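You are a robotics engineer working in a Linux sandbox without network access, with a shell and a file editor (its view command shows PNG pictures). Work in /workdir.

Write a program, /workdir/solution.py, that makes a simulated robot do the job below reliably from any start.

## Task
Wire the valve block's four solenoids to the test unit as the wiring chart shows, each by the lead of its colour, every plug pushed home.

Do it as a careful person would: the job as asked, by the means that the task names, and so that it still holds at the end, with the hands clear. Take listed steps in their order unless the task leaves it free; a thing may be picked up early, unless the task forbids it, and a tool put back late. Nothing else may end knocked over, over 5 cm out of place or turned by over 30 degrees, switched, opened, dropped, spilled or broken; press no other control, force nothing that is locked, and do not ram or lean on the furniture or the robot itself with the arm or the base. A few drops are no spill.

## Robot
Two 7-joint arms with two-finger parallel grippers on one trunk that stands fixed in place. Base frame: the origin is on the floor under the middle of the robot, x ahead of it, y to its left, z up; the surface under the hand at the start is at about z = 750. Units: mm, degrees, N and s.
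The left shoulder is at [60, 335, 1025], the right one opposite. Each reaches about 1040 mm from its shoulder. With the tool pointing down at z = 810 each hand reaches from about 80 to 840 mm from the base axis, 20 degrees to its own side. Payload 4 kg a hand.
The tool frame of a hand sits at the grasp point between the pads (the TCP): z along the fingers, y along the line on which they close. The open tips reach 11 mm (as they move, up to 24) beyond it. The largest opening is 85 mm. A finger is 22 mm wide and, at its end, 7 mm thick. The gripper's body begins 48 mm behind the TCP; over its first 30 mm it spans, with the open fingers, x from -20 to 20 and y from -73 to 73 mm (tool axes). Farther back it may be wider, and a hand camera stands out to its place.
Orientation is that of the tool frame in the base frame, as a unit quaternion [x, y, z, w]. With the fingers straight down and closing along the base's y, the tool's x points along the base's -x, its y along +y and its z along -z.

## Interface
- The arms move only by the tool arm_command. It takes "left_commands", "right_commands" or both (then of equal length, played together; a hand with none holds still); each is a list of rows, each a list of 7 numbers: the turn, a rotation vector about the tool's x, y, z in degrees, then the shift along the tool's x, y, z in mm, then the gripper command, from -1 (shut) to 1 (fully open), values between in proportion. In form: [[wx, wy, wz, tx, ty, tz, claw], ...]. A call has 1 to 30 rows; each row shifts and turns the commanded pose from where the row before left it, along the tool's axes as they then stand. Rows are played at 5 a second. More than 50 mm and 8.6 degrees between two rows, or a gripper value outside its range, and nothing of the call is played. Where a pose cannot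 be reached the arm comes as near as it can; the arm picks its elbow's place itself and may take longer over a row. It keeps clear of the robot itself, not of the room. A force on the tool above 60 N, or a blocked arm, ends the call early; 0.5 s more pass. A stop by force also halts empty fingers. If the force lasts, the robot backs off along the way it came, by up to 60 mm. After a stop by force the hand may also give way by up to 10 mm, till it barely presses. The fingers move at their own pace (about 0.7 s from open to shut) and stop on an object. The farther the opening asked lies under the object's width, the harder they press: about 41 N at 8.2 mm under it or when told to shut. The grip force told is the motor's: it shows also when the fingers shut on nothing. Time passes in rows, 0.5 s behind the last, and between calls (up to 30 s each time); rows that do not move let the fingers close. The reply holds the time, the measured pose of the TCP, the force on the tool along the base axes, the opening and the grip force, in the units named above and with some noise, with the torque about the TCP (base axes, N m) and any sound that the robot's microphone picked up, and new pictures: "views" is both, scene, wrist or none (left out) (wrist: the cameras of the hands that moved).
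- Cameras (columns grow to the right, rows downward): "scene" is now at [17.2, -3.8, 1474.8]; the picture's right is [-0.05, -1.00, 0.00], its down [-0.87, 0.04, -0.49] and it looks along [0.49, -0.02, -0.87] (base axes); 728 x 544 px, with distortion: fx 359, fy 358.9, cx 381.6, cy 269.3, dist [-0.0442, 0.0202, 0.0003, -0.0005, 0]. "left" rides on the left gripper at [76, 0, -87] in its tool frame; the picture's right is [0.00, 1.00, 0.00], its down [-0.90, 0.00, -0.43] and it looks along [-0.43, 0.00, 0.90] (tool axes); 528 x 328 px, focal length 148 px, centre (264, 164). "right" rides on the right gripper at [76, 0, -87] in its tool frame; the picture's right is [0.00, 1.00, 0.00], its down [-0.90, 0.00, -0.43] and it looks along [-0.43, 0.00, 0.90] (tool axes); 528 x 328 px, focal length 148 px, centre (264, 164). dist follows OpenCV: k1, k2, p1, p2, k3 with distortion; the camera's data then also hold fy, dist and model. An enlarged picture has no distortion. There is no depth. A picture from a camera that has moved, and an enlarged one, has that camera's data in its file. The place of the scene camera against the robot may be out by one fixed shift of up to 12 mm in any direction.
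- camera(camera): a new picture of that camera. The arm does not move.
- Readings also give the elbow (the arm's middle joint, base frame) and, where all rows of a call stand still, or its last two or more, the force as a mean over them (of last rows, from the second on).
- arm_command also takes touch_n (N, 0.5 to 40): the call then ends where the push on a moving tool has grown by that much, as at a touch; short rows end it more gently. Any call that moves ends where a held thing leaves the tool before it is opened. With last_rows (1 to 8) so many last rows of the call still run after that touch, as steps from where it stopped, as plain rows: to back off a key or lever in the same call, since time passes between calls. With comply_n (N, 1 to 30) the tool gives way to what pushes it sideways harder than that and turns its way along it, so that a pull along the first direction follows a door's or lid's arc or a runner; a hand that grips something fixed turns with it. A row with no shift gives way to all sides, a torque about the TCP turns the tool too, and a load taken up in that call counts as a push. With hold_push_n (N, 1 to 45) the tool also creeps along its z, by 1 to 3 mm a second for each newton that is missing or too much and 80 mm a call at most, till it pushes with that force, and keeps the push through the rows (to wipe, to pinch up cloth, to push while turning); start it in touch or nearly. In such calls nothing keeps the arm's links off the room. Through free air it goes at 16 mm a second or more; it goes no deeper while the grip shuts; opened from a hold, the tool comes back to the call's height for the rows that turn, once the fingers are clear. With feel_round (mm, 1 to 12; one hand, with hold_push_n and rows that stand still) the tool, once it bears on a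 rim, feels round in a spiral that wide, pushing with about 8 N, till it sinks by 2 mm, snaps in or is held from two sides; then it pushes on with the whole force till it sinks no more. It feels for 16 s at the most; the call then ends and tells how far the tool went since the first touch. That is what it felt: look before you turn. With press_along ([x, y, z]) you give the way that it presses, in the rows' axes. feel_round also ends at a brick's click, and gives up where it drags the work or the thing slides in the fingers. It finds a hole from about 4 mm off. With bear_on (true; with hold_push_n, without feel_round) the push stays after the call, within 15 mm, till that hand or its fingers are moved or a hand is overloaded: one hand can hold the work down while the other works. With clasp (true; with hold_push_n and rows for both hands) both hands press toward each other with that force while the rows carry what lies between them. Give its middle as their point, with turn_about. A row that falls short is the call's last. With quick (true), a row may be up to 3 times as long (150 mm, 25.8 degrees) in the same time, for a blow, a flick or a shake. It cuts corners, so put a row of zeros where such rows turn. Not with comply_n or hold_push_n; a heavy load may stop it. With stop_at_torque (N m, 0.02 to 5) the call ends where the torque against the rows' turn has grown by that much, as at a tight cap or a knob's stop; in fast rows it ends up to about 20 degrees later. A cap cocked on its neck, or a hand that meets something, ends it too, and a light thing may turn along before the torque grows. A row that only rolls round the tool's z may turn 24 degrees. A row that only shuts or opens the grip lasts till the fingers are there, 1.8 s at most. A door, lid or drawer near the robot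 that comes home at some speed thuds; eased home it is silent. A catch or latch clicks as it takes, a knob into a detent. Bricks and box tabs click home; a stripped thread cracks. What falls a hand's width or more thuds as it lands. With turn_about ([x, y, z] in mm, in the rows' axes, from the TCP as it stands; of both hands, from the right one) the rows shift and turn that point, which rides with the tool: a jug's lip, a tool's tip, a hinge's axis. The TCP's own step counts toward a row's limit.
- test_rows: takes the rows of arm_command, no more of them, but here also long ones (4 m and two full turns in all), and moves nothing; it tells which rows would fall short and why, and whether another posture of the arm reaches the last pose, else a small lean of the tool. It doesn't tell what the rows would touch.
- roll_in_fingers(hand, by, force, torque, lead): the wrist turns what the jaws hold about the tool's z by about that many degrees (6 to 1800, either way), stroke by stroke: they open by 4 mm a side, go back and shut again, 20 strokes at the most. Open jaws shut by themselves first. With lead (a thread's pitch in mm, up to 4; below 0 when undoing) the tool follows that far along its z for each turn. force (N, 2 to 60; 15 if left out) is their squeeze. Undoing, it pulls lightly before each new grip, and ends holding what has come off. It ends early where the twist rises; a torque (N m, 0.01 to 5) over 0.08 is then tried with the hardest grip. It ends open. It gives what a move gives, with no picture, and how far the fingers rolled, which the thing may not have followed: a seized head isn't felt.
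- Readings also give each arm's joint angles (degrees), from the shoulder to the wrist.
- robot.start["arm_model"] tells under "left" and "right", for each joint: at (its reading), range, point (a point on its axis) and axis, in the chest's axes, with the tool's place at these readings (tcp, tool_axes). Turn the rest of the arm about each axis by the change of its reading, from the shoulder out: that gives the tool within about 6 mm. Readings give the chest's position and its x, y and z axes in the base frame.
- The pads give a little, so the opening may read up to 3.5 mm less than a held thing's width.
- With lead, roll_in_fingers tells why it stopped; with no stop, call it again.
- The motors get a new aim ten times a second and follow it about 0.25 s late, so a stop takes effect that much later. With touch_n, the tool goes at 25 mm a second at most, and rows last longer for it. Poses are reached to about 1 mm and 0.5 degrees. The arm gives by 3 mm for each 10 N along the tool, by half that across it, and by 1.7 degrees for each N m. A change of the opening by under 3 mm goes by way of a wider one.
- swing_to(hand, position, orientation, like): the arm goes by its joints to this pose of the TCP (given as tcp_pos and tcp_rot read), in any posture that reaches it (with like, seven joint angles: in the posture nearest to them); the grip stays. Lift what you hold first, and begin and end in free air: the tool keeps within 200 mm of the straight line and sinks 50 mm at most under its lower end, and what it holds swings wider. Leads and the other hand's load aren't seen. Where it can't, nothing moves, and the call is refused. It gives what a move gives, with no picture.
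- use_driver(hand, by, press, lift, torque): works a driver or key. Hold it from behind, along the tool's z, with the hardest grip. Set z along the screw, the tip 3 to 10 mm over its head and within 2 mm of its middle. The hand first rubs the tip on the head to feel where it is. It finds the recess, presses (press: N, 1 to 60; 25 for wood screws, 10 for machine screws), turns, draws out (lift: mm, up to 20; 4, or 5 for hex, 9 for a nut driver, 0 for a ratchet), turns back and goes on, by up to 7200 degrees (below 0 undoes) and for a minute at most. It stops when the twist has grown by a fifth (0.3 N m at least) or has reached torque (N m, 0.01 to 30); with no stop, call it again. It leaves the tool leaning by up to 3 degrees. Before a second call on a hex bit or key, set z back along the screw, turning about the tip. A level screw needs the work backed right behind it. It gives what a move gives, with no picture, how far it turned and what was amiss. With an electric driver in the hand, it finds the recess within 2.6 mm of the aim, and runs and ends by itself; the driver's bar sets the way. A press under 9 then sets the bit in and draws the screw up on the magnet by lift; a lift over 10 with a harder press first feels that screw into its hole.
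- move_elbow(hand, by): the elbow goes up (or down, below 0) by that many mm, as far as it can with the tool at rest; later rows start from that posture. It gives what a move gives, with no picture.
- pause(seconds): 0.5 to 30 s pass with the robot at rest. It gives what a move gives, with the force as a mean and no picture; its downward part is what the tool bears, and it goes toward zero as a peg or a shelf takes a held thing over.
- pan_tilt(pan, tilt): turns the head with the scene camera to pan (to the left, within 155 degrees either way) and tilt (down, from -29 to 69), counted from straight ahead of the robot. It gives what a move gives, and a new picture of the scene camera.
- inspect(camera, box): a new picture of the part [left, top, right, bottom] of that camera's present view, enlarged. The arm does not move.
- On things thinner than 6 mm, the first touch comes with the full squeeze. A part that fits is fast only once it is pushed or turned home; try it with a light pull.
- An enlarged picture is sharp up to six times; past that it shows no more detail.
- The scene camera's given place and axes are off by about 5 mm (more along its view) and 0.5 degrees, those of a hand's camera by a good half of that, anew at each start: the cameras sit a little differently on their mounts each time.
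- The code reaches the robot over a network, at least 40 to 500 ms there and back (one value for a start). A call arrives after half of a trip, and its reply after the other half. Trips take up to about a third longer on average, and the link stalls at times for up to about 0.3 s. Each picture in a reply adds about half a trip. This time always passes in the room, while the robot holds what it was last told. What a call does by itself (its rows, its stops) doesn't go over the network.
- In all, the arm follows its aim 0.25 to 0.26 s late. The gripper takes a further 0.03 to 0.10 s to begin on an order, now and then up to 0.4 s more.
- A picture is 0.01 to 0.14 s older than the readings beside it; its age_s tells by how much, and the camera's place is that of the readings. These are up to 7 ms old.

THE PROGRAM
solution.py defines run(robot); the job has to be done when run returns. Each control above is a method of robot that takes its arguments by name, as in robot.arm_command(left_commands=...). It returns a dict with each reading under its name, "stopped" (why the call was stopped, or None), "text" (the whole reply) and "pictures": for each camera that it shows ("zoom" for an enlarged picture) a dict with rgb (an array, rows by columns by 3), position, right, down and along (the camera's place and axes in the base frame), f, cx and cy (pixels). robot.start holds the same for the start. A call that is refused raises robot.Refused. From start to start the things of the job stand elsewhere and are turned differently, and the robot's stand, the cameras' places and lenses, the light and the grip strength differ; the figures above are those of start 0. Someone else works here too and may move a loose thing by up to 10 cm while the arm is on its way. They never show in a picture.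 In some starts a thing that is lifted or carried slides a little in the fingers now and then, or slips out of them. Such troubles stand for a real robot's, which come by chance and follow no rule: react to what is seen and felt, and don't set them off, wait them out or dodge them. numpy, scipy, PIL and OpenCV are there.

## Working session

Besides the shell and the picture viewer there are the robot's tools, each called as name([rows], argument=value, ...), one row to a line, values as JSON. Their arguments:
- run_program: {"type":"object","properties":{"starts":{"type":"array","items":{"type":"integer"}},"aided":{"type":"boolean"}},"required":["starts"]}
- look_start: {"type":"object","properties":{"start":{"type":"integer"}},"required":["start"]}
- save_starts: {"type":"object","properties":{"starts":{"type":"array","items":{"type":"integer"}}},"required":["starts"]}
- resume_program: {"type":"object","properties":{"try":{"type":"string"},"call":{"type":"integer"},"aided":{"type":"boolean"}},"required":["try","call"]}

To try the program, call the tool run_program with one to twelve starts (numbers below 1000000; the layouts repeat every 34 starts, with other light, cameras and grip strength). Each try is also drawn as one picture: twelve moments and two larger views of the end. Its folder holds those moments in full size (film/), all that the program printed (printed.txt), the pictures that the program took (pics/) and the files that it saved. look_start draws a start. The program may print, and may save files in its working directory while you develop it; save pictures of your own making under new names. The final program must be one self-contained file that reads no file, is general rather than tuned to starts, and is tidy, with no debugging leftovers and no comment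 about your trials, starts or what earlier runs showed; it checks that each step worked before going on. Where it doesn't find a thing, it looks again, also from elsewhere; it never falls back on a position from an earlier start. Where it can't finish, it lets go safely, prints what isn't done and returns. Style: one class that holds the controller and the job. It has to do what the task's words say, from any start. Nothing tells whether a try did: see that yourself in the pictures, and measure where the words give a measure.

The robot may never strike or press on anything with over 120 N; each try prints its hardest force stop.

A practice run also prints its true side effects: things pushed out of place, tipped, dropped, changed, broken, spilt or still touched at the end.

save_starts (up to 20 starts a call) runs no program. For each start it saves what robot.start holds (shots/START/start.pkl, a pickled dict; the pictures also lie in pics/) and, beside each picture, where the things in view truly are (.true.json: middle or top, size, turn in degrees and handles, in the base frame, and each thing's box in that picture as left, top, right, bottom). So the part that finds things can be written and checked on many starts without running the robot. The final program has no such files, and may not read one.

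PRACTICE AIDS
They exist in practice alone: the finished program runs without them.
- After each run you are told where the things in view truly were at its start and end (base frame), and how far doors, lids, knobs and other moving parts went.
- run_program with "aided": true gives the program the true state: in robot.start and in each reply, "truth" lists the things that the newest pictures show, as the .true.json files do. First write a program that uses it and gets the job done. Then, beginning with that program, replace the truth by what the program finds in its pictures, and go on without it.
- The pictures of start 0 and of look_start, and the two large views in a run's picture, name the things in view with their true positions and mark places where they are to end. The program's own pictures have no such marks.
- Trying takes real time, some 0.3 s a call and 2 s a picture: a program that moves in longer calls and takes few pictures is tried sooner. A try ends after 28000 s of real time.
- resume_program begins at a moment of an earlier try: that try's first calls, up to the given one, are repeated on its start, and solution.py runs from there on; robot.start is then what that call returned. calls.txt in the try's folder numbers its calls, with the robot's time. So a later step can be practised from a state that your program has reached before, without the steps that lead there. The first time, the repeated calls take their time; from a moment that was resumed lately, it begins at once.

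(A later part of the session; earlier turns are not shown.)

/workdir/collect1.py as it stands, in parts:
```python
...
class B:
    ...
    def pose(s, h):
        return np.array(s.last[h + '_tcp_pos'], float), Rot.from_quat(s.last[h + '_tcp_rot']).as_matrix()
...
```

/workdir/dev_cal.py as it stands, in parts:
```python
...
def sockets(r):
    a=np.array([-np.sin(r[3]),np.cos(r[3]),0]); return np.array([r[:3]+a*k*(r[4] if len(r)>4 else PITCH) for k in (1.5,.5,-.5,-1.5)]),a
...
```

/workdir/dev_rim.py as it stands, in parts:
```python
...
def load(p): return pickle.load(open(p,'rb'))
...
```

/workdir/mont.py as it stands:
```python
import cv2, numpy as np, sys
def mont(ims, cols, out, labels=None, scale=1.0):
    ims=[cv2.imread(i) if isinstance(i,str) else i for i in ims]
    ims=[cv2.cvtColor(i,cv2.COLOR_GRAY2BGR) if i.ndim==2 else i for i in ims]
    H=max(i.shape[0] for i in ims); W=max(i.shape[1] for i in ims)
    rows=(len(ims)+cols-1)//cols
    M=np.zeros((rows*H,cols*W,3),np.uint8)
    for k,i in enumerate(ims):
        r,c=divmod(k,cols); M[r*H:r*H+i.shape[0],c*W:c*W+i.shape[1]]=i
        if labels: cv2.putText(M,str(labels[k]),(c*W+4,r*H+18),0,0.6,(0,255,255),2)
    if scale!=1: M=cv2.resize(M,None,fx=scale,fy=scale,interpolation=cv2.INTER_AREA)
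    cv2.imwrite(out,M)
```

View /workdir/v/b.png

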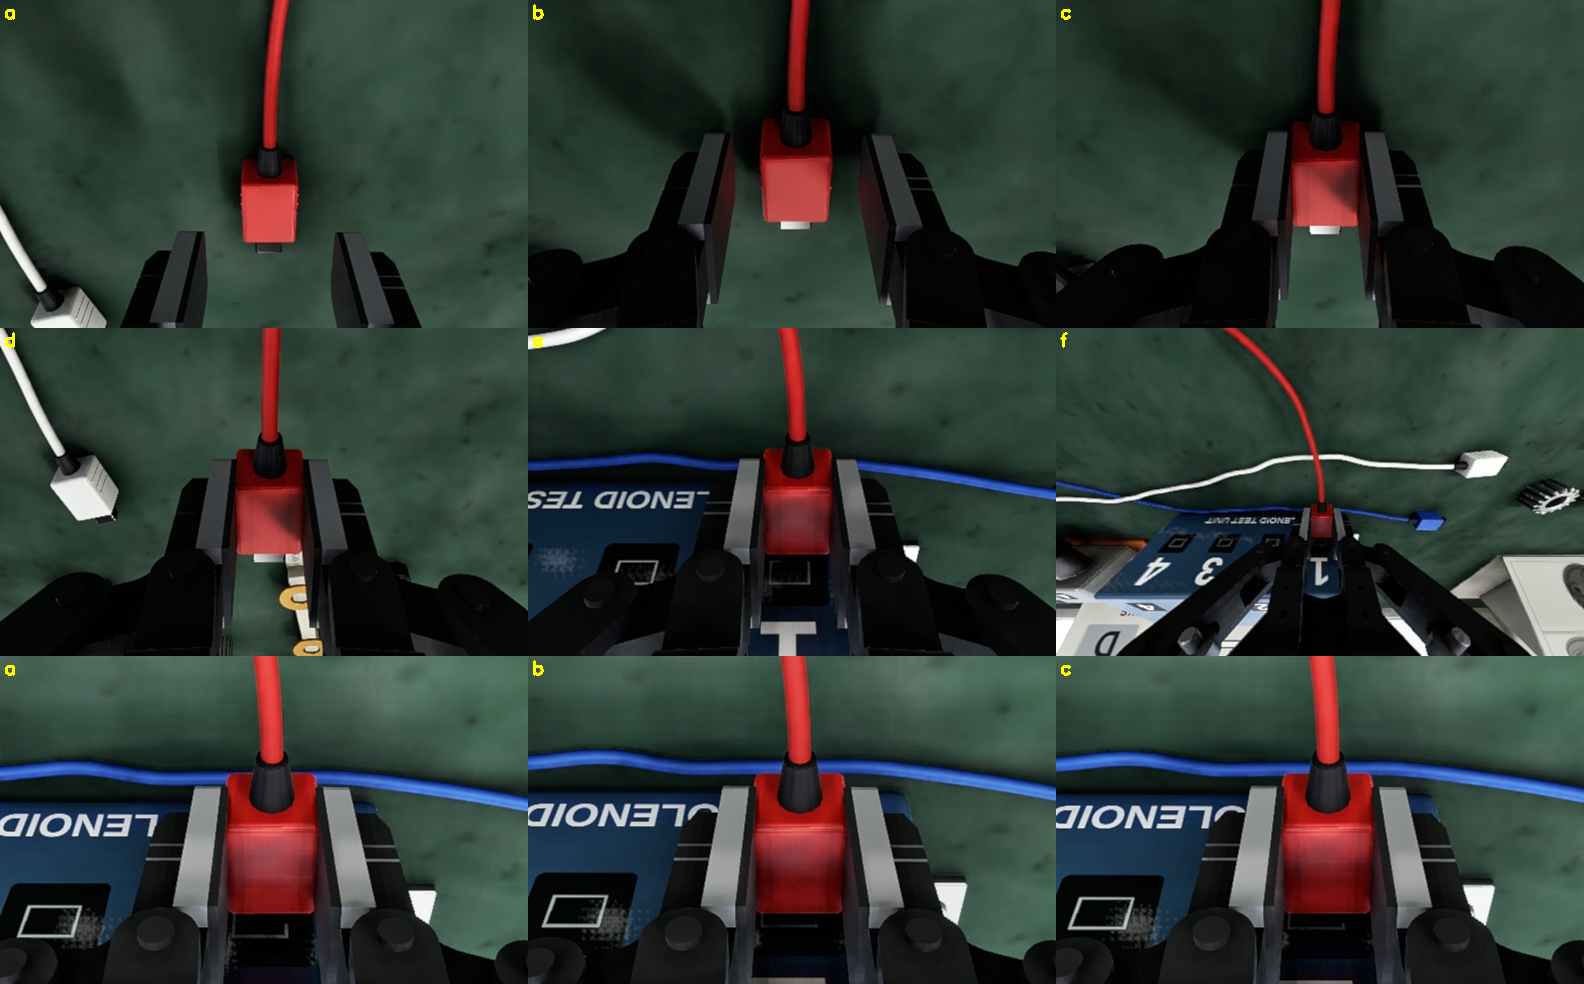

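```bash
cd /workdir && python3 -c "
from mont import mont
mont([f'runs/005_start{s}/units.png' for s in (0,3,4,6,7,9)],3,'v/b.png',[0,3,4,6,7,9],0.75)
mont([f'runs/005_start{s}/bench{h}.png' for s in (3,6,9) for h in 'LR'],2,'v/c.png',None,1)"; python3 - <<'E'
import pickle
d=pickle.load(open('/workdir/shots/0/start.pkl','rb'))
print([k for k in d])
print([(j['range'],j['at']) for j in d['arm_model']['left']['joints']] if 'joints' in d['arm_model']['left'] else d['arm_model']['left'])
print({k:(v if k!='rgb' else v.shape) for k,v in d['pictures']['scene'].items()})
E
```

```text
['stopped', 'text', 'time', 'left_tcp_pos', 'left_tcp_rot', 'left_ft_force', 'left_moment', 'left_opening', 'left_grasp_force', 'left_joint angles', 'left_elbow', 'right_tcp_pos', 'right_tcp_rot', 'right_ft_force', 'right_moment', 'right_opening', 'right_grasp_force', 'right_joint angles', 'right_elbow', 'chest position', 'chest axes', 'head pan, tilt', 'pictures', 'arm_model']
{'at': [-1.02, 14.22, -31.33, 85.11, 7.4, 82.73, 149.51], 'range': [[-175.0, 175.0], [-126.0, 126.0], [-175.0, 175.0], [2.0, 145.0], [-175.0, 175.0], [-117.0, 117.0], [-175.0, 175.0]], 'point': [[60.0, 330.0, -128.4], [59.9, 335.4, 0.0], [111.5, 342.7, 203.9], [160.0, 338.1, 408.7], [335.1, 227.7, 383.2], [425.6, 174.3, 369.8], [425.5, 174.2, 202.3]], 'axis': [[0.0, 0.0, -1.0], [-0.0178, 0.9998, 0.0], [0.2456, 0.0044, 0.9694], [0.4888, 0.863, -0.1277], [0.855, -0.503, -0.1264], [0.5071, 0.8619, 0.0], [0.0001, 0.0, -1.0]], 'slides': [False, False, False, False, False, False, False], 'tcp': [425.5, 174.2, 60.3], 'tool_axes': [[-1.0, -0.0004, -0.0001], [-0.0004, 1.0, 0.0], [0.0001, 0.0, -1.0]]}
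{'position': array([  17.2,   -3.8, 1474.8]), 'right': array([-0.0511, -0.9987,  0.    ]), 'down': array([-0.872 ,  0.0446, -0.4875]), 'along': array([ 0.4869, -0.0249, -0.8731]), 'f': 359.0, 'cx': 381.6, 'cy': 269.3, 'fy': 358.9, 'dist': array([-0.0442,  0.0202,  0.0003, -0.0005,  0.    ]), 'model': 'radial', 'age_s': 0.04, 'rgb': (544, 728, 3)}
```

View /workdir/v/b.png

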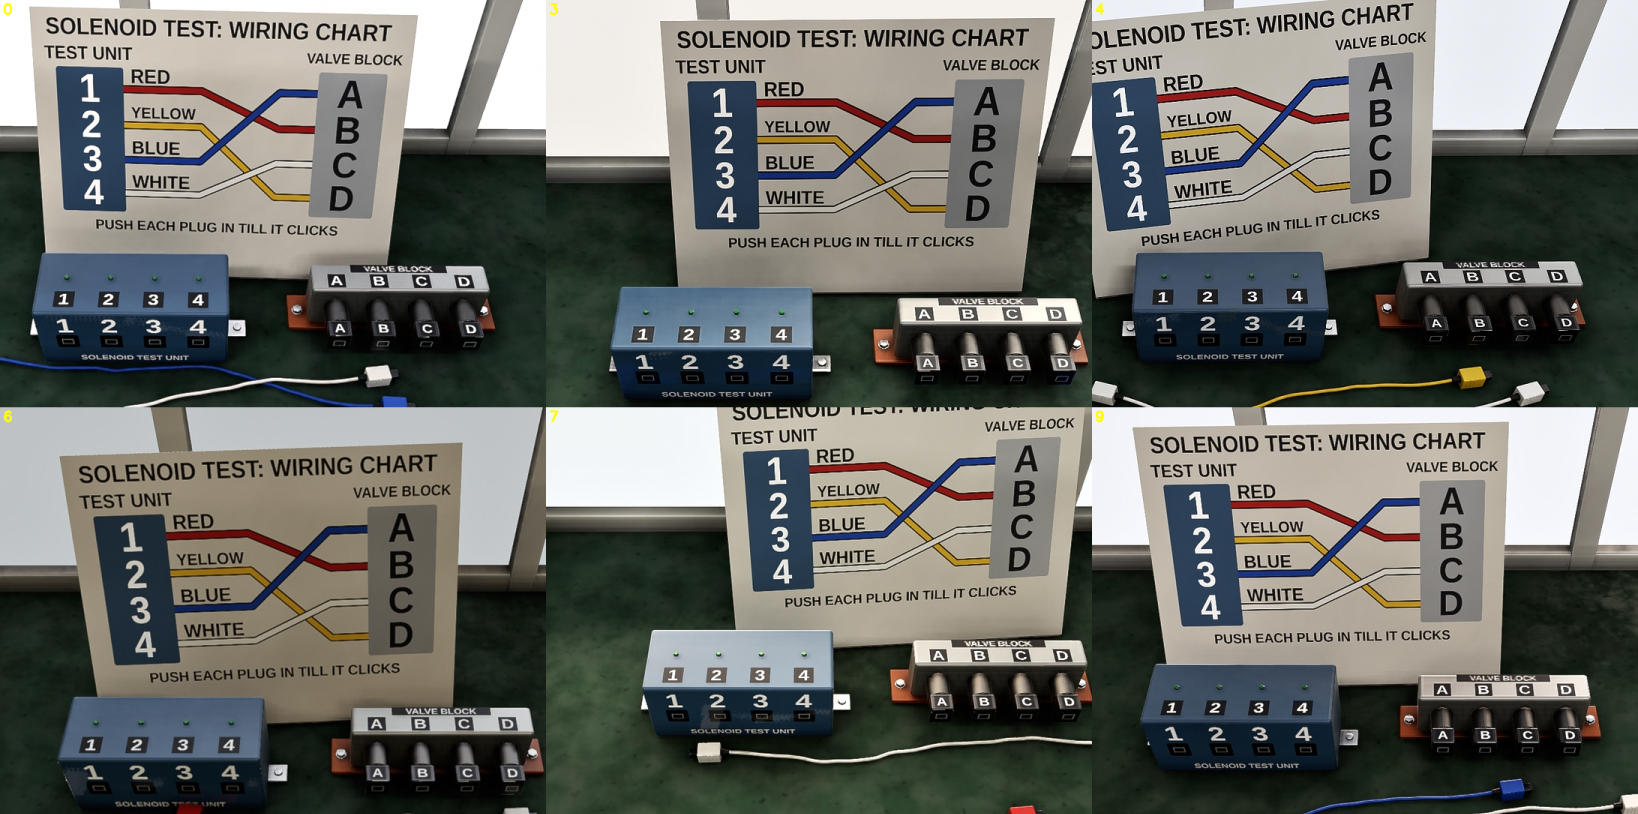

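View /workdir/v/c.png

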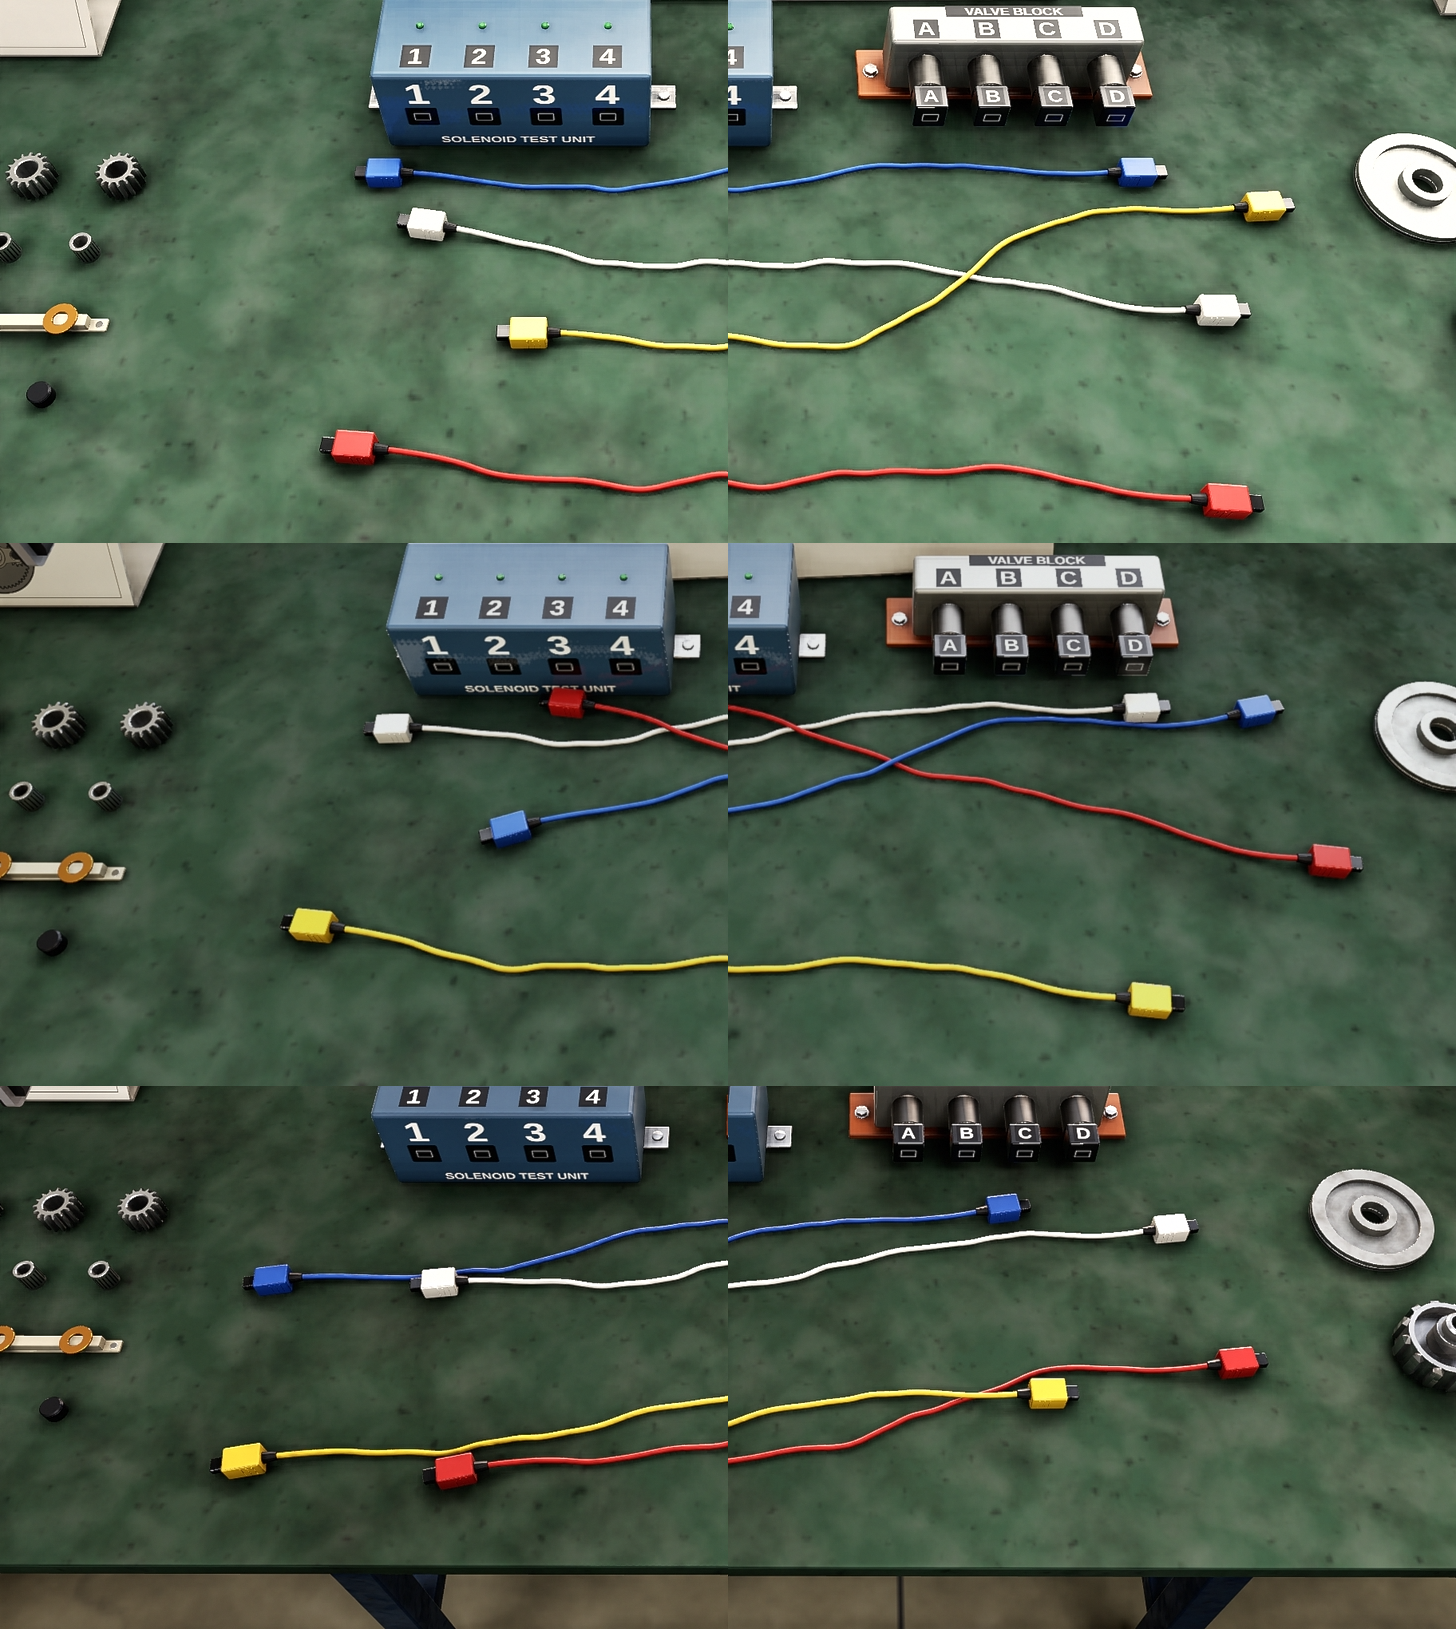

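```bash
cd /workdir && cat > main.py <<'E'
"""Wires the valve block's solenoids to the test unit as the wiring chart shows.

Lengths are in mm, angles in degrees, places in the base frame unless said otherwise.
"""
import itertools
from types import SimpleNamespace

import cv2
import numpy as np
from scipy.optimize import least_squares
from scipy.sparse import csr_matrix
from scipy.sparse.csgraph import dijkstra
from scipy.spatial.transform import Rotation

HANDS = ('left', 'right')
UNITS = ('test unit', 'valve block')
LABELS = ('1234', 'ABCD')
COLOURS = ('red', 'yellow', 'blue', 'white')
UP = np.array([0.0, 0.0, 1.0])

# The parts. A unit's own frame lies amid its sockets: x inward, y to the left, z up.
SOCKET_Y = np.array([72.0, 24.0, -24.0, -72.0])
SOCKET_HEIGHT = 41.5
RIM = (5.9, 3.9)
UNIT_BOXES = (
    [((0, -105, -42), (90, 105, 49)), ((38, -130, -42), (65, 130, -32))],
    [((52, -103, -42), (92, 103, 31)), ((46, -125, -42), (98, 125, -28))]
    + [((0, y - 12, -13), (55, y + 12, 13)) for y in SOCKET_Y])
PLUG = np.array([14.0, 9.0, 8.0])  # half sizes of a plug's body
NOSE, BOOT = 10.0, 8.0
LEAD_LENGTH = 490.0

# The hand.
PARK = {'left': (380.0, 540.0, 1080.0), 'right': (380.0, -540.0, 1080.0)}
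POSTURE = {'left': [-40, 15, -10, 90, 5, 75, 140], 'right': [-30, 15, -70, 90, 12, 76, 160]}
YAW_RANGE = {'left': (-15, 175), 'right': (-175, 15)}
EYE = np.array([76.0, 0.0, -87.0])
GAZE = np.array([-0.431, 0.0, 0.902])
TIP = 23.5
LEAN = 14.0
JAWS_PLUG, JAWS_CABLE = 30.0, 22.0


class Wiring:
    """The controller and the job."""

    def __init__(self, robot):
        self.robot = robot
        self.state = robot.start
        self.claw = dict.fromkeys(HANDS, 1.0)
        self.mount = {name: np.zeros(6) for name in (*HANDS, 'scene')}
        self.views = {}
        self.heard = ''
        self.units = []
        self.table = robot.start['left_tcp_pos'][2] * 0 + 750.0
        self.chart = {}
        self.seated = set()

    # ------------------------------------------------------------------ geometry

    @staticmethod
    def turn(axis, angle):
        return Rotation.from_euler(axis, np.asarray(angle, float)[..., None], degrees=True).as_matrix()

    def hand_axes(self, yaw=0.0, lean=0.0):
        """Tool axes: fingers down, their tips leant toward `yaw`, the camera behind them."""
        return self.turn('z', yaw) @ self.turn('y', -lean) @ np.diag([-1.0, 1.0, -1.0])

    def socket(self, unit, index):
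        """Middle of a socket's mouth, and its axes."""
        middle, axes = self.units[unit]
        return middle + axes[:, 1] * SOCKET_Y[index], axes

    def home(self, colour, unit):
        """Middle and axes of that lead's plug when it is home in the unit."""
        mouth, axes = self.socket(unit, self.chart[colour][unit])
        return mouth - axes[:, 0] * PLUG[0], axes

    def boxes(self):
        """(origin, axes, low, high) of the units' parts and of the plugs seated in them."""
        found = [(*self.units[u], *np.array(box, float)) for u in (0, 1) for box in UNIT_BOXES[u]]
        return found + [(*self.home(*end), -PLUG - [BOOT, 0, 0], PLUG) for end in self.seated]

    # ------------------------------------------------------------------- pictures

    @staticmethod
    def project(pic, points):
        ray = np.asarray(points, float) - pic['position']
        scale = pic['f'] / np.maximum(ray @ pic['along'], 1.0)
        return np.stack([pic['cx'] - 0.5 + scale * (ray @ pic['right']),
                         pic['cy'] - 0.5 + scale * (ray @ pic['down'])], -1)

    @staticmethod
    def unproject(pic, pixels, z):
        """Where the rays through these pixels come down to the height z."""
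        flat = (np.asarray(pixels, float) + 0.5 - [pic['cx'], pic['cy']]) / pic['f']
        ray = pic['along'] + flat @ np.array([pic['right'], pic['down']])
        return pic['position'] + ray * (z - pic['position'][2]) / ray[..., 2:]

    def sample(self, pic, image, points, outside=0.0):
        pixels = self.project(pic, points).astype(np.float32)
        flat = pixels.reshape(-1, 2)
        flat = np.pad(flat, ((0, -len(flat) % 1024), (0, 0))).reshape(-1, 1024, 2)
        values = cv2.remap(np.asarray(image, np.float32), flat, None, cv2.INTER_LINEAR, borderValue=outside)
        return values.ravel()[:pixels.size // 2].reshape(pixels.shape[:-1])

    @staticmethod
    def remount(pic, change):
        """The picture with its camera shifted and turned a little, in the camera's own axes."""
        axes = np.column_stack([pic['right'], pic['down'], pic['along']])
        right, down, along = (axes @ Rotation.from_rotvec(change[3:], degrees=True).as_matrix()).T
        return dict(pic, position=pic['position'] + axes @ change[:3], right=right, down=down, along=along)

    @staticmethod
    def colour_masks(pic):
        """Which pixels have each lead's colour, and which the bench mat's."""
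        hue, sat, val = cv2.split(cv2.cvtColor(pic['rgb'].astype(np.float32) / 255, cv2.COLOR_RGB2HSV))
        mat = (hue > 80) & (hue < 185) & (sat > 0.1)
        bright = min(0.75, 1.5 * np.median(val[mat]) + 0.08) if mat.any() else 0.5
        return {'red': ((hue < 15) | (hue > 340)) & (sat > 0.3) & (val > 0.12),
                'yellow': (hue > 38) & (hue < 72) & (sat > np.where(val > 0.95, 0.17, 0.3)) & (val > 0.3),
                'blue': (hue > 203) & (hue < 245) & (sat > 0.35) & (val > 0.15),
                'white': (sat < 0.17) & (val > bright),
                'mat': mat}

    def look(self, camera, points):
        """An enlarged picture of the part of a camera's view that holds these points."""
        view = self.views[camera]
        if camera in HANDS:
            place, axes = self.pose(camera)
            view = dict(view, position=place + axes @ EYE, right=axes[:, 1], along=axes @ GAZE,
                        down=np.cross(axes @ GAZE, axes[:, 1]))
        pixels = self.project(view, points)
        size = np.array(view['rgb'].shape[1::-1])
        low = np.clip(pixels.min(0), 0, size - 30)
        high = np.clip(pixels.max(0), low + 30, size)
        reply = self.robot.inspect(camera=camera, box=[int(v) for v in (*low, *high)])
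        return self.remount(reply['pictures']['zoom'], self.mount[camera])

    @staticmethod
    def around(middle, half, axes=np.eye(3)):
        """The corners of a box."""
        return middle + (np.array(list(itertools.product((-1, 1), repeat=3))) * half) @ axes.T

    # ---------------------------------------------------------------- the sockets

    @staticmethod
    def shade(pic):
        rgb = pic['rgb'].astype(np.float32)
        return np.log(rgb.min(2) / 2 + rgb.mean(2) / 2 + 20)

    def rim_scores(self, pic, points, gap):
        """How much the picture looks like a socket's bright rim round each point."""
        shade = self.shade(pic)

        def mean(offsets):
            return np.mean([self.sample(pic, shade, points + [0, y, z], np.nan) for y, z in offsets], 0)

        ridges = []
        for side in (-1, 1):
            level = [mean([(y, side * (RIM[1] + k * gap)) for y in (-3.5, 0, 3.5)]) for k in (-1, 0, 1)]
            upright = [mean([(side * (RIM[0] + k * gap), z) for z in (-1.5, 1.5)]) for k in (-1, 0, 1)]
            ridges += [on - np.maximum(inner, outer) for inner, on, outer in (level, upright)]
        return np.nan_to_num((np.min(ridges, 0) + np.mean(ridges, 0)) / 2, nan=-1)

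    def find_rows(self, pics, low, high, step, count):
        """Up to `count` rows of four rims between two corners, each as [x, y, z, yaw]."""
        x, y = np.meshgrid(np.arange(low[0], high[0], step), np.arange(low[1], high[1], step), indexing='ij')
        points = np.stack([x, y, np.full_like(x, self.table + SOCKET_HEIGHT)], -1)
        rims = np.max([self.rim_scores(pic, points, 1.6 + 1.2 * step) for pic in pics], 0)
        rims = cv2.dilate(rims.astype(np.float32), np.ones((3, 5) if step >= 1 else (5, 7)))
        yaws, scores = np.arange(-20, 21), []
        for yaw in np.radians(yaws):
            four = np.sort([cv2.warpAffine(
                rims, np.float32([[1, 0, s * np.cos(yaw)], [0, 1, -s * np.sin(yaw)]]), rims.shape[::-1],
                flags=cv2.INTER_NEAREST | cv2.WARP_INVERSE_MAP, borderValue=-1) for s in SOCKET_Y / step], 0)
            scores.append((2 * four[0] + 2 * four[1] + four[2] + four[3]) / 6 - abs(yaw) * 0.05)
        best, rows = cv2.GaussianBlur(np.max(scores, 0), (0, 0), 0.8), []
        while len(rows) < count and best.max() > 0.4:
            at = np.unravel_index(best.argmax(), best.shape)
            rows.append(np.r_[points[at], yaws[np.argmax([s[at] for s in scores])]])
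            best[np.hypot(x - x[at], y - y[at]) < 160] = -1
        return rows

    def row_sockets(self, row):
        return row[:3] + np.outer(SOCKET_Y, self.turn('z', row[3])[:, 1])

    def rim_pixels(self, pic, row):
        """(socket's index, pixel) of each rim that shows clearly near where the row puts it."""
        y, z = np.meshgrid(np.arange(-115, 116) / 10, np.arange(-95, 96) / 10)
        line = np.maximum(abs(y) - RIM[0], abs(z) - RIM[1])[30:-30, 30:-30]
        template = np.exp(-2 * line ** 2).astype(np.float32)
        face = y[..., None] * self.turn('z', row[3])[:, 1] + z[..., None] * UP
        shade, found = self.shade(pic), []
        for index, mouth in enumerate(self.row_sockets(row)):
            patch = self.sample(pic, shade, mouth + face, np.nan)
            if not np.isnan(patch).any():
                _, score, _, (i, j) = cv2.minMaxLoc(cv2.matchTemplate(patch, template, cv2.TM_CCOEFF_NORMED))
                if score > 0.5:
                    found.append((index, self.project(pic, mouth + face[j + 65, i + 85])))
        return found

    def rim_misses(self, pic, change, row, rims):
        """How far, in mm across the line of sight, the seen rims lie from the row's sockets."""
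        mouths = self.row_sockets(row)[[index for index, _ in rims]]
        miss = self.project(self.remount(pic, change), mouths) - [pixel for _, pixel in rims]
        return miss * np.linalg.norm(mouths - pic['position'], axis=1)[:, None] / pic['f']

    def fit_row(self, row, sightings):
        """The row, and the error of the camera's mount, that explain a hand's sightings best."""
        def misses(guess):
            drift = guess[10:].reshape(-1, 2)
            seen = [(self.rim_misses(pic, guess[4:10], guess[:4], rims) + drift[k]).ravel()
                    for k, (pic, rims) in enumerate(sightings)]
            return np.r_[np.concatenate(seen) / 0.06, guess[4:7] / 3, guess[7:10] / 0.3, guess[10:] / 0.15]

        fit = least_squares(misses, np.r_[row, np.zeros(6 + 2 * len(sightings))], loss='soft_l1', x_scale='jac')
        return fit.x[:4], fit.x[4:10]

    # ------------------------------------------------------------------ the chart

    @staticmethod
    def column_of_signs(mask):
        """Middles of the tallest four like-sized signs that stand evenly one under another."""
        _, _, stats, _ = cv2.connectedComponentsWithStats(mask.astype(np.uint8))
        width, height = stats[:, 2], stats[:, 3]
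        stats = stats[(height > 10) & (height < 70) & (width > 0.3 * height) & (width < 1.3 * height)]
        middles, height = stats[:, :2] + stats[:, 2:4] / 2, stats[:, 3]
        columns = []
        for top, bottom in itertools.permutations(range(len(stats)), 2):
            step = (middles[bottom] - middles[top]) / 3
            if 1.05 * height[top] < step[1] < 1.7 * height[top] and abs(step[0]) < 0.4 * step[1]:
                miss = np.linalg.norm(middles - (middles[top] + np.arange(4)[:, None] * step)[:, None], axis=2)
                four = miss.argmin(1)
                if miss.min(1).max() < 0.2 * step[1] and np.ptp(height[four]) < 0.3 * height[top]:
                    columns.append((height[four].sum(), middles[four]))
        return max(columns, key=lambda column: column[0])[1] if columns else None

    def chart_in(self, pic):
        """{colour: (test unit's socket, valve block's socket)} as drawn, or None."""
        grey = cv2.cvtColor(pic['rgb'], cv2.COLOR_RGB2GRAY).astype(np.float32) + 10
        contrast = grey / cv2.blur(grey, (31, 31))
        digits, letters = self.column_of_signs(contrast > 1.3), self.column_of_signs(contrast < 0.6)
        if digits is None or letters is None or letters[0, 0] < digits[0, 0]:
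            return None
        masks, half, ends = self.colour_masks(pic), int((digits[1, 1] - digits[0, 1]) / 3), []
        for share in (0.25, 0.8):
            spots = (digits + share * (letters - digits)).astype(int)
            ink = np.array([[masks[colour][v - half:v + half, u - half:u + half].mean() for u, v in spots]
                            for colour in COLOURS[:3]])
            rows = [int(row) for row in ink.argmax(1)]
            if len(set(rows)) < 3 or ink.max(1).min() < 0.1:
                return None
            ends.append(rows + list({0, 1, 2, 3} - set(rows)))
        return dict(zip(COLOURS, zip(*ends)))

    # ------------------------------------------------------------ plugs and leads

    def outline_scores(self, pic, mask, middles, axes, bands):
        """How well the mask's border follows the outline of a plug's body, for many poses."""
        eye = np.einsum('ni,nij->nj', pic['position'] - middles, axes)
        total = weights = 0
        for (i, j, k), a, b in itertools.product(((0, 1, 2), (1, 2, 0), (2, 0, 1)), (-1, 1), (-1, 1)):
            on_outline = (a * eye[:, j] > PLUG[j]) != (b * eye[:, k] > PLUG[k])
            if not on_outline.any():
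                continue
            edge = np.zeros((5, 3))
            edge[:, i], edge[:, j], edge[:, k] = np.linspace(-0.75, 0.75, 5), a, b
            edge *= PLUG - 0.35
            across = np.cross(np.eye(3)[i], eye - edge[2])
            length = np.linalg.norm(across, axis=1)
            across *= (np.sign(across @ edge[2]) / length)[:, None]
            offsets = across[:, None, None, None] * np.outer((-1, 1), bands)[:, :, None, None]
            points = np.einsum('nij,nsbpj->nsbpi', axes, edge + offsets) + middles[:, None, None, None]
            inner, outer = self.sample(pic, mask, points).mean((2, 3)).T
            weight = on_outline * PLUG[i] * length / np.linalg.norm(eye - edge[2], axis=1)
            total, weights = total + weight * (inner - outer), weights + weight
        return total / weights

    def fit_outline(self, pic, mask, poses, guess, spread, grain):
        """Searches ever more finely round `guess` for the numbers whose plug fits the mask best."""
        guess, spread = np.array(guess, float), np.array(spread, float)
        grid = np.array(list(itertools.product(np.linspace(-1, 1, 7), repeat=len(guess))))
        for band in (8 * grain, 4 * grain, 2 * grain, grain, grain):
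            band = min(band, 5.0)
            tries = guess + grid * spread
            middles, axes = poses(tries)
            pixel = np.linalg.norm(middles[0] - pic['position']) / pic['f']
            soft = cv2.GaussianBlur(np.asarray(mask, np.float32), (0, 0), max(0.5, band / pixel / 2))
            scores = self.outline_scores(pic, soft, middles, axes, (band, 1.5 * band))
            guess, spread = tries[scores.argmax()], spread * 0.4
        return guess, scores.max()

    def lying(self, tries):
        """Middles and axes of plugs that lie flat on the bench at [x, y, yaw]."""
        return np.c_[tries[:, :2], np.full(len(tries), self.table + PLUG[2])], self.turn('z', tries[:, 2])

    def plugs_in(self, pic, mask):
        """[x, y, yaw] of what looks like a plug's body on the bench; the yaw may be out by 180."""
        size = max(3, int(11 * pic['f'] / (pic['position'][2] - self.table)))
        solid = cv2.blur(np.asarray(mask, np.float32), (size, size)) > 0.85
        _, _, stats, middles = cv2.connectedComponentsWithStats(solid.astype(np.uint8))
        plugs = []
        for middle in middles[1:][stats[1:, 4] < 8 * size ** 2]:
            x, y, _ = self.unproject(pic, middle, self.table + PLUG[2])
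            plug, score = self.fit_outline(pic, mask, self.lying, (x, y, 0), (4, 4, 77), 1.0)
            if score > 0.55:
                plugs.append(plug)
        return plugs

    def plan_view(self, pics):
        """The scene pictures' colour masks as one picture seen from straight above, a pixel a mm."""
        eye, middle = pics[0]['position'], (self.units[0][0] + self.units[1][0]) / 2
        plan = dict(position=eye, right=np.array([0, -1.0, 0]), down=np.array([-1.0, 0, 0]), along=-UP,
                    f=eye[2] - self.table - 2, cx=middle[1] + 560 - eye[1], cy=middle[0] + 140 - eye[0])
        points = self.unproject(plan, np.moveaxis(np.mgrid[:560, :1120][::-1], 0, -1), self.table + 2)
        layers = [self.colour_masks(pic) for pic in pics]
        plan['masks'] = {name: np.max([self.sample(pic, masks[name], points) for pic, masks in zip(pics, layers)], 0)
                         for name in layers[0]}
        covered = np.zeros(points.shape[:2], np.uint8)
        for origin, axes, low, high in self.boxes():
            corners = self.around(origin + axes @ (low + high) / 2, (high - low) / 2 + 3, axes)
            cv2.fillConvexPoly(covered, cv2.convexHull(self.project(plan, corners).astype(np.int32)), 1)
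        plan['covered'] = covered > 0
        return plan

    @staticmethod
    def grid_graph(cost):
        """Each pixel joined to its eight neighbours, at the pixels' mean cost."""
        index = np.arange(cost.size).reshape(cost.shape)
        pairs = [(index[:, :-1], index[:, 1:], 1), (index[:-1], index[1:], 1),
                 (index[:-1, :-1], index[1:, 1:], 1.414), (index[:-1, 1:], index[1:, :-1], 1.414)]
        start, end = (np.concatenate([pair[k].ravel() for pair in pairs]) for k in (0, 1))
        length = np.concatenate([np.full(pair[0].size, pair[2]) for pair in pairs])
        return csr_matrix((length * (cost.flat[start] + cost.flat[end]) / 2, (start, end)), (cost.size,) * 2)

    def trace(self, plan, colour):
        """A lead's course from its left end to its right, and the plug seen at each end (or None)."""
        masks, free = plan['masks'], ~plan['covered']
        own = masks[colour] * free
        hiding = (np.max([masks[other] for other in COLOURS], 0) > 0.3) | ~free
        soft = cv2.GaussianBlur(own, (0, 0), 1.0)
        cost = (1 + np.where(hiding, 4, 20) * np.clip(1 - soft / 0.8, 0, 1))[::2, ::2]
        graph = self.grid_graph(cost)

        def node(point):
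            u, v = np.clip(np.round(self.project(plan, point) / 2), 0, np.array(cost.shape[::-1]) - 1)
            return int(v * cost.shape[1] + u)

        def course(back, end):
            nodes = [end]
            while back[nodes[-1]] >= 0:
                nodes.append(back[nodes[-1]])
            return np.array(nodes[::-1])

        def far_end(start):
            _, pieces = cv2.connectedComponents(cv2.dilate((own > 0.5).astype(np.uint8), np.ones((19, 19)))[::2, ::2])
            costs, back = dijkstra(graph, False, start, True)
            seen = (own[::2, ::2] > 0.5).ravel()
            near = np.unique(pieces.flat[seen & (costs < 200)])
            return course(back, np.argmax(costs * (seen & np.isin(pieces.ravel(), near))))

        fixed = [(node(self.home(*end)[0]), None) for end in sorted(self.seated) if end[0] == colour]
        loose = [(node([*plug[:2], self.table + PLUG[2]]), plug) for plug in self.plugs_in(plan, own)]
        options = []
        for (start, first), (end, last) in (itertools.product(fixed, fixed[1:] or loose) if fixed
                                            else itertools.combinations(loose, 2)):
            nodes = course(dijkstra(graph, False, start, True)[1], end)
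            options.append((2 * np.sum(cost.flat[nodes] > 15), nodes, [first, last]))
        options = [option for option in options if option[0] < 70 and len(option[1]) > 25]
        if options:
            _, nodes, plugs = min(options, key=lambda option: option[0])
        else:
            starts = fixed or loose
            if not starts and own.max() > 0.5:
                starts = [(far_end(np.argmax(cv2.blur(own, (101, 101))[::2, ::2] * own[::2, ::2]))[-1], None)]
            found = [(far_end(start), [plug, None]) for start, plug in starts]
            nodes, plugs = max(found, key=lambda option: len(option[0]), default=((), None))
            if len(nodes) < 50:
                return None
        pixels = np.stack(np.unravel_index(nodes, cost.shape)[::-1], -1) * 2.0
        return self.lead_from(colour, self.unproject(plan, pixels, self.table + 2)[:, :2], plugs)

    def lead_from(self, colour, line, plugs):
        """The lead with its course evened out to 5 mm steps and its end k meant for unit k."""
        smooth = cv2.blur(line, (1, 5), borderType=cv2.BORDER_REPLICATE)
        along = np.r_[0, np.cumsum(np.linalg.norm(np.diff(smooth, axis=0), axis=1))]
        line = np.stack([np.interp(np.linspace(0, along[-1], int(along[-1] / 5) + 1), along, v) for v in smooth.T], -1)
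        for plug, inward in zip(plugs, (line[7], line[-8])):
            if plug is not None:
                toward_cable = (inward - plug[:2]) @ self.turn('z', plug[2])[:2, 0] > 0
                plug[2] = (plug[2] + 180 * toward_cable + 180) % 360 - 180
        if (colour, 0) not in self.seated and ((colour, 1) in self.seated or line[0, 1] < line[-1, 1]):
            line, plugs = line[::-1], plugs[::-1]
        return SimpleNamespace(colour=colour, line=line, plugs=plugs)
E
cat > t_survey.py <<'E'
import pickle, time, json, sys, numpy as np, cv2
from types import SimpleNamespace
from main import *
from mont import mont
def load(p): return pickle.load(open(p,'rb'))
ims=[]
for s in range(10):
    D=f'runs/005_start{s}/'
    w=Wiring(SimpleNamespace(start=load(f'shots/{s}/start.pkl')))
    pics=[load(D+'benchL.pkl'),load(D+'benchR.pkl')]
    t=time.time()
    rows=sorted(w.find_rows(pics,(420,-480),(700,380),1.0,2),key=lambda r:-r[1])
    w.units=[(r[:3],w.turn('z',r[3])) for r in rows]
    w.chart=w.chart_in(load(D+'units.pkl'))
    t1=time.time()
    plan=w.plan_view(pics)
    im=np.zeros(plan['covered'].shape+(3,),np.uint8)
    im[plan['masks']['mat']>.5]=(30,60,30); im[plan['covered']]=(80,80,80)
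    for c,bgr in zip(COLOURS,((0,0,255),(0,255,255),(255,80,0),(255,255,255))): im[plan['masks'][c]>.5]=bgr
    tr=[t for t in json.load(open(f'shots/{s}/pics/000_scene.true.json'))['things'] if 'plug' in t['name']]
    out=[]
    for c in COLOURS:
        L=w.trace(plan,c)
        if L is None: out.append(c+' NONE'); continue
        cv2.polylines(im,[w.project(plan,np.c_[L.line,np.full(len(L.line),752)]).astype(np.int32)],False,(255,0,255))
        for p in L.plugs:
            if p is None: out.append(c[0]+' none'); continue
            T=min([t for t in tr if t['name'].startswith(c)],key=lambda t:np.hypot(*(p[:2]-t['centre'][:2])))
            out.append(f"{c[0]} {p[0]-T['centre'][0]:.0f},{p[1]-T['centre'][1]:.0f},{(p[2]-T['yaw']-90+180)%360-180:.0f}")
        out.append(f'L{len(L.line)*5}')
    print(s,list(w.chart.values()) if w.chart else None,' | '.join(out),round(t1-t,1),round(time.time()-t1,1))
    ims.append(im)
mont(ims,2,'v/b.png',list(range(10)),0.7)
E
python3 t_survey.py
```

```text
Traceback (most recent call last):
  File "/workdir/t_survey.py", line 16, in <module>
    plan=w.plan_view(pics)
  File "/workdir/main.py", line 323, in plan_view
    cv2.fillConvexPoly(covered, cv2.convexHull(self.project(plan, corners).astype(np.int32)), 1)
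                                ~~~~~~~~~~~~~~^^^^^^^^^^^^^^^^^^^^^^^^^^^^^^^^^^^^^^^^^^^^^^
cv2.error: OpenCV(4.12.0) /io/opencv/modules/imgproc/src/convhull.cpp:143: error: (-215:Assertion failed) total >= 0 && (depth == CV_32F || depth == CV_32S) in function 'convexHull'
```

```bash
cd /workdir && python3 - <<'E'
s=open('main.py').read()
s=s.replace("""        return Rotation.from_euler(axis, np.asarray(angle, float)[..., None], degrees=True).as_matrix()""","""        return Rotation.from_rotvec(np.multiply.outer(angle, np.eye(3)['xyz'.index(axis)]), degrees=True).as_matrix()""")
open('main.py','w').write(s)
E
python3 t_survey.py
```

```text
0 [(0, 1), (1, 3), (2, 0), (3, 2)] r 4,-6,0 | r -2,-13,-1 | L515 | y 2,-6,-0 | y -1,-13,0 | L520 | b 5,-8,1 | b -0,-13,-1 | L515 | w 5,-8,-1 | w 1,-13,-3 | L515 2.0 1.7
1 [(0, 1), (1, 3), (2, 0), (3, 2)] r -1,-2,1 | r 3,0,-1 | L510 | y -1,-2,1 | y 4,1,1 | L505 | b 1,1,4 | b 4,3,2 | L510 | w -0,0,2 | w none | L630 1.8 1.8
2 [(0, 1), (1, 3), (2, 0), (3, 2)] r -1,-4,-2 | r -3,-12,0 | L515 | y 1,-1,-1 | y -2,-8,-1 | L515 | b -1,-2,-1 | b -0,-10,2 | L515 | w -0,-3,2 | w none | L530 1.5 1.3
3 [(0, 1), (1, 3), (2, 0), (3, 2)] r 15,-6,1 | r 12,-12,-1 | L515 | y 15,-8,1 | y none | L540 | b 17,-8,2 | b none | L530 | white NONE 1.5 1.5
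4 [(0, 1), (1, 3), (2, 0), (3, 2)] r 11,0,-0 | r 15,-11,0 | L520 | y 13,5,2 | y 19,-6,-1 | L525 | b 13,3,1 | b 17,-9,1 | L515 | w 16,4,0 | w none | L540 1.7 2.3
5 [(0, 1), (1, 3), (2, 0), (3, 2)] r -10,-1,-1 | r -8,-1,-1 | L510 | y -10,-2,2 | y -8,-1,2 | L510 | b -11,-1,1 | b -8,-1,1 | L510 | w -10,-0,2 | w none | L530 1.8 2.2
6 [(0, 1), (1, 3), (2, 0), (3, 2)] r none | r 2,-15,-1 | L530 | y 4,-10,-0 | y 2,-13,-0 | L510 | b 3,-12,0 | b none | L525 | white NONE 1.8 1.5
7 [(0, 1), (1, 3), (2, 0), (3, 2)] r -2,-5,-0 | r -3,-11,-1 | L515 | y -3,-6,-1 | y -4,-13,-1 | L515 | b -3,-6,0 | b -3,-14,-1 | L520 | w -1,-8,2 | w none | L540 1.9 1.7
8 [(0, 1), (1, 3), (2, 0), (3, 2)] r 5,1,0 | r 5,2,2 | L510 | y 4,1,1 | y 5,2,-1 | L505 | b 4,0,-0 | b 3,2,0 | L510 | w 4,1,1 | w 5,2,1 | L510 1.8 1.7
9 [(0, 1), (1, 3), (2, 0), (3, 2)] r -2,-2,1 | r -6,2,0 | L505 | y -2,-4,0 | y -5,1,-2 | L505 | b -5,-5,0 | b -8,0,1 | L505 | w -5,-4,1 | w -7,1,-3 | L500 1.7 2.5
```

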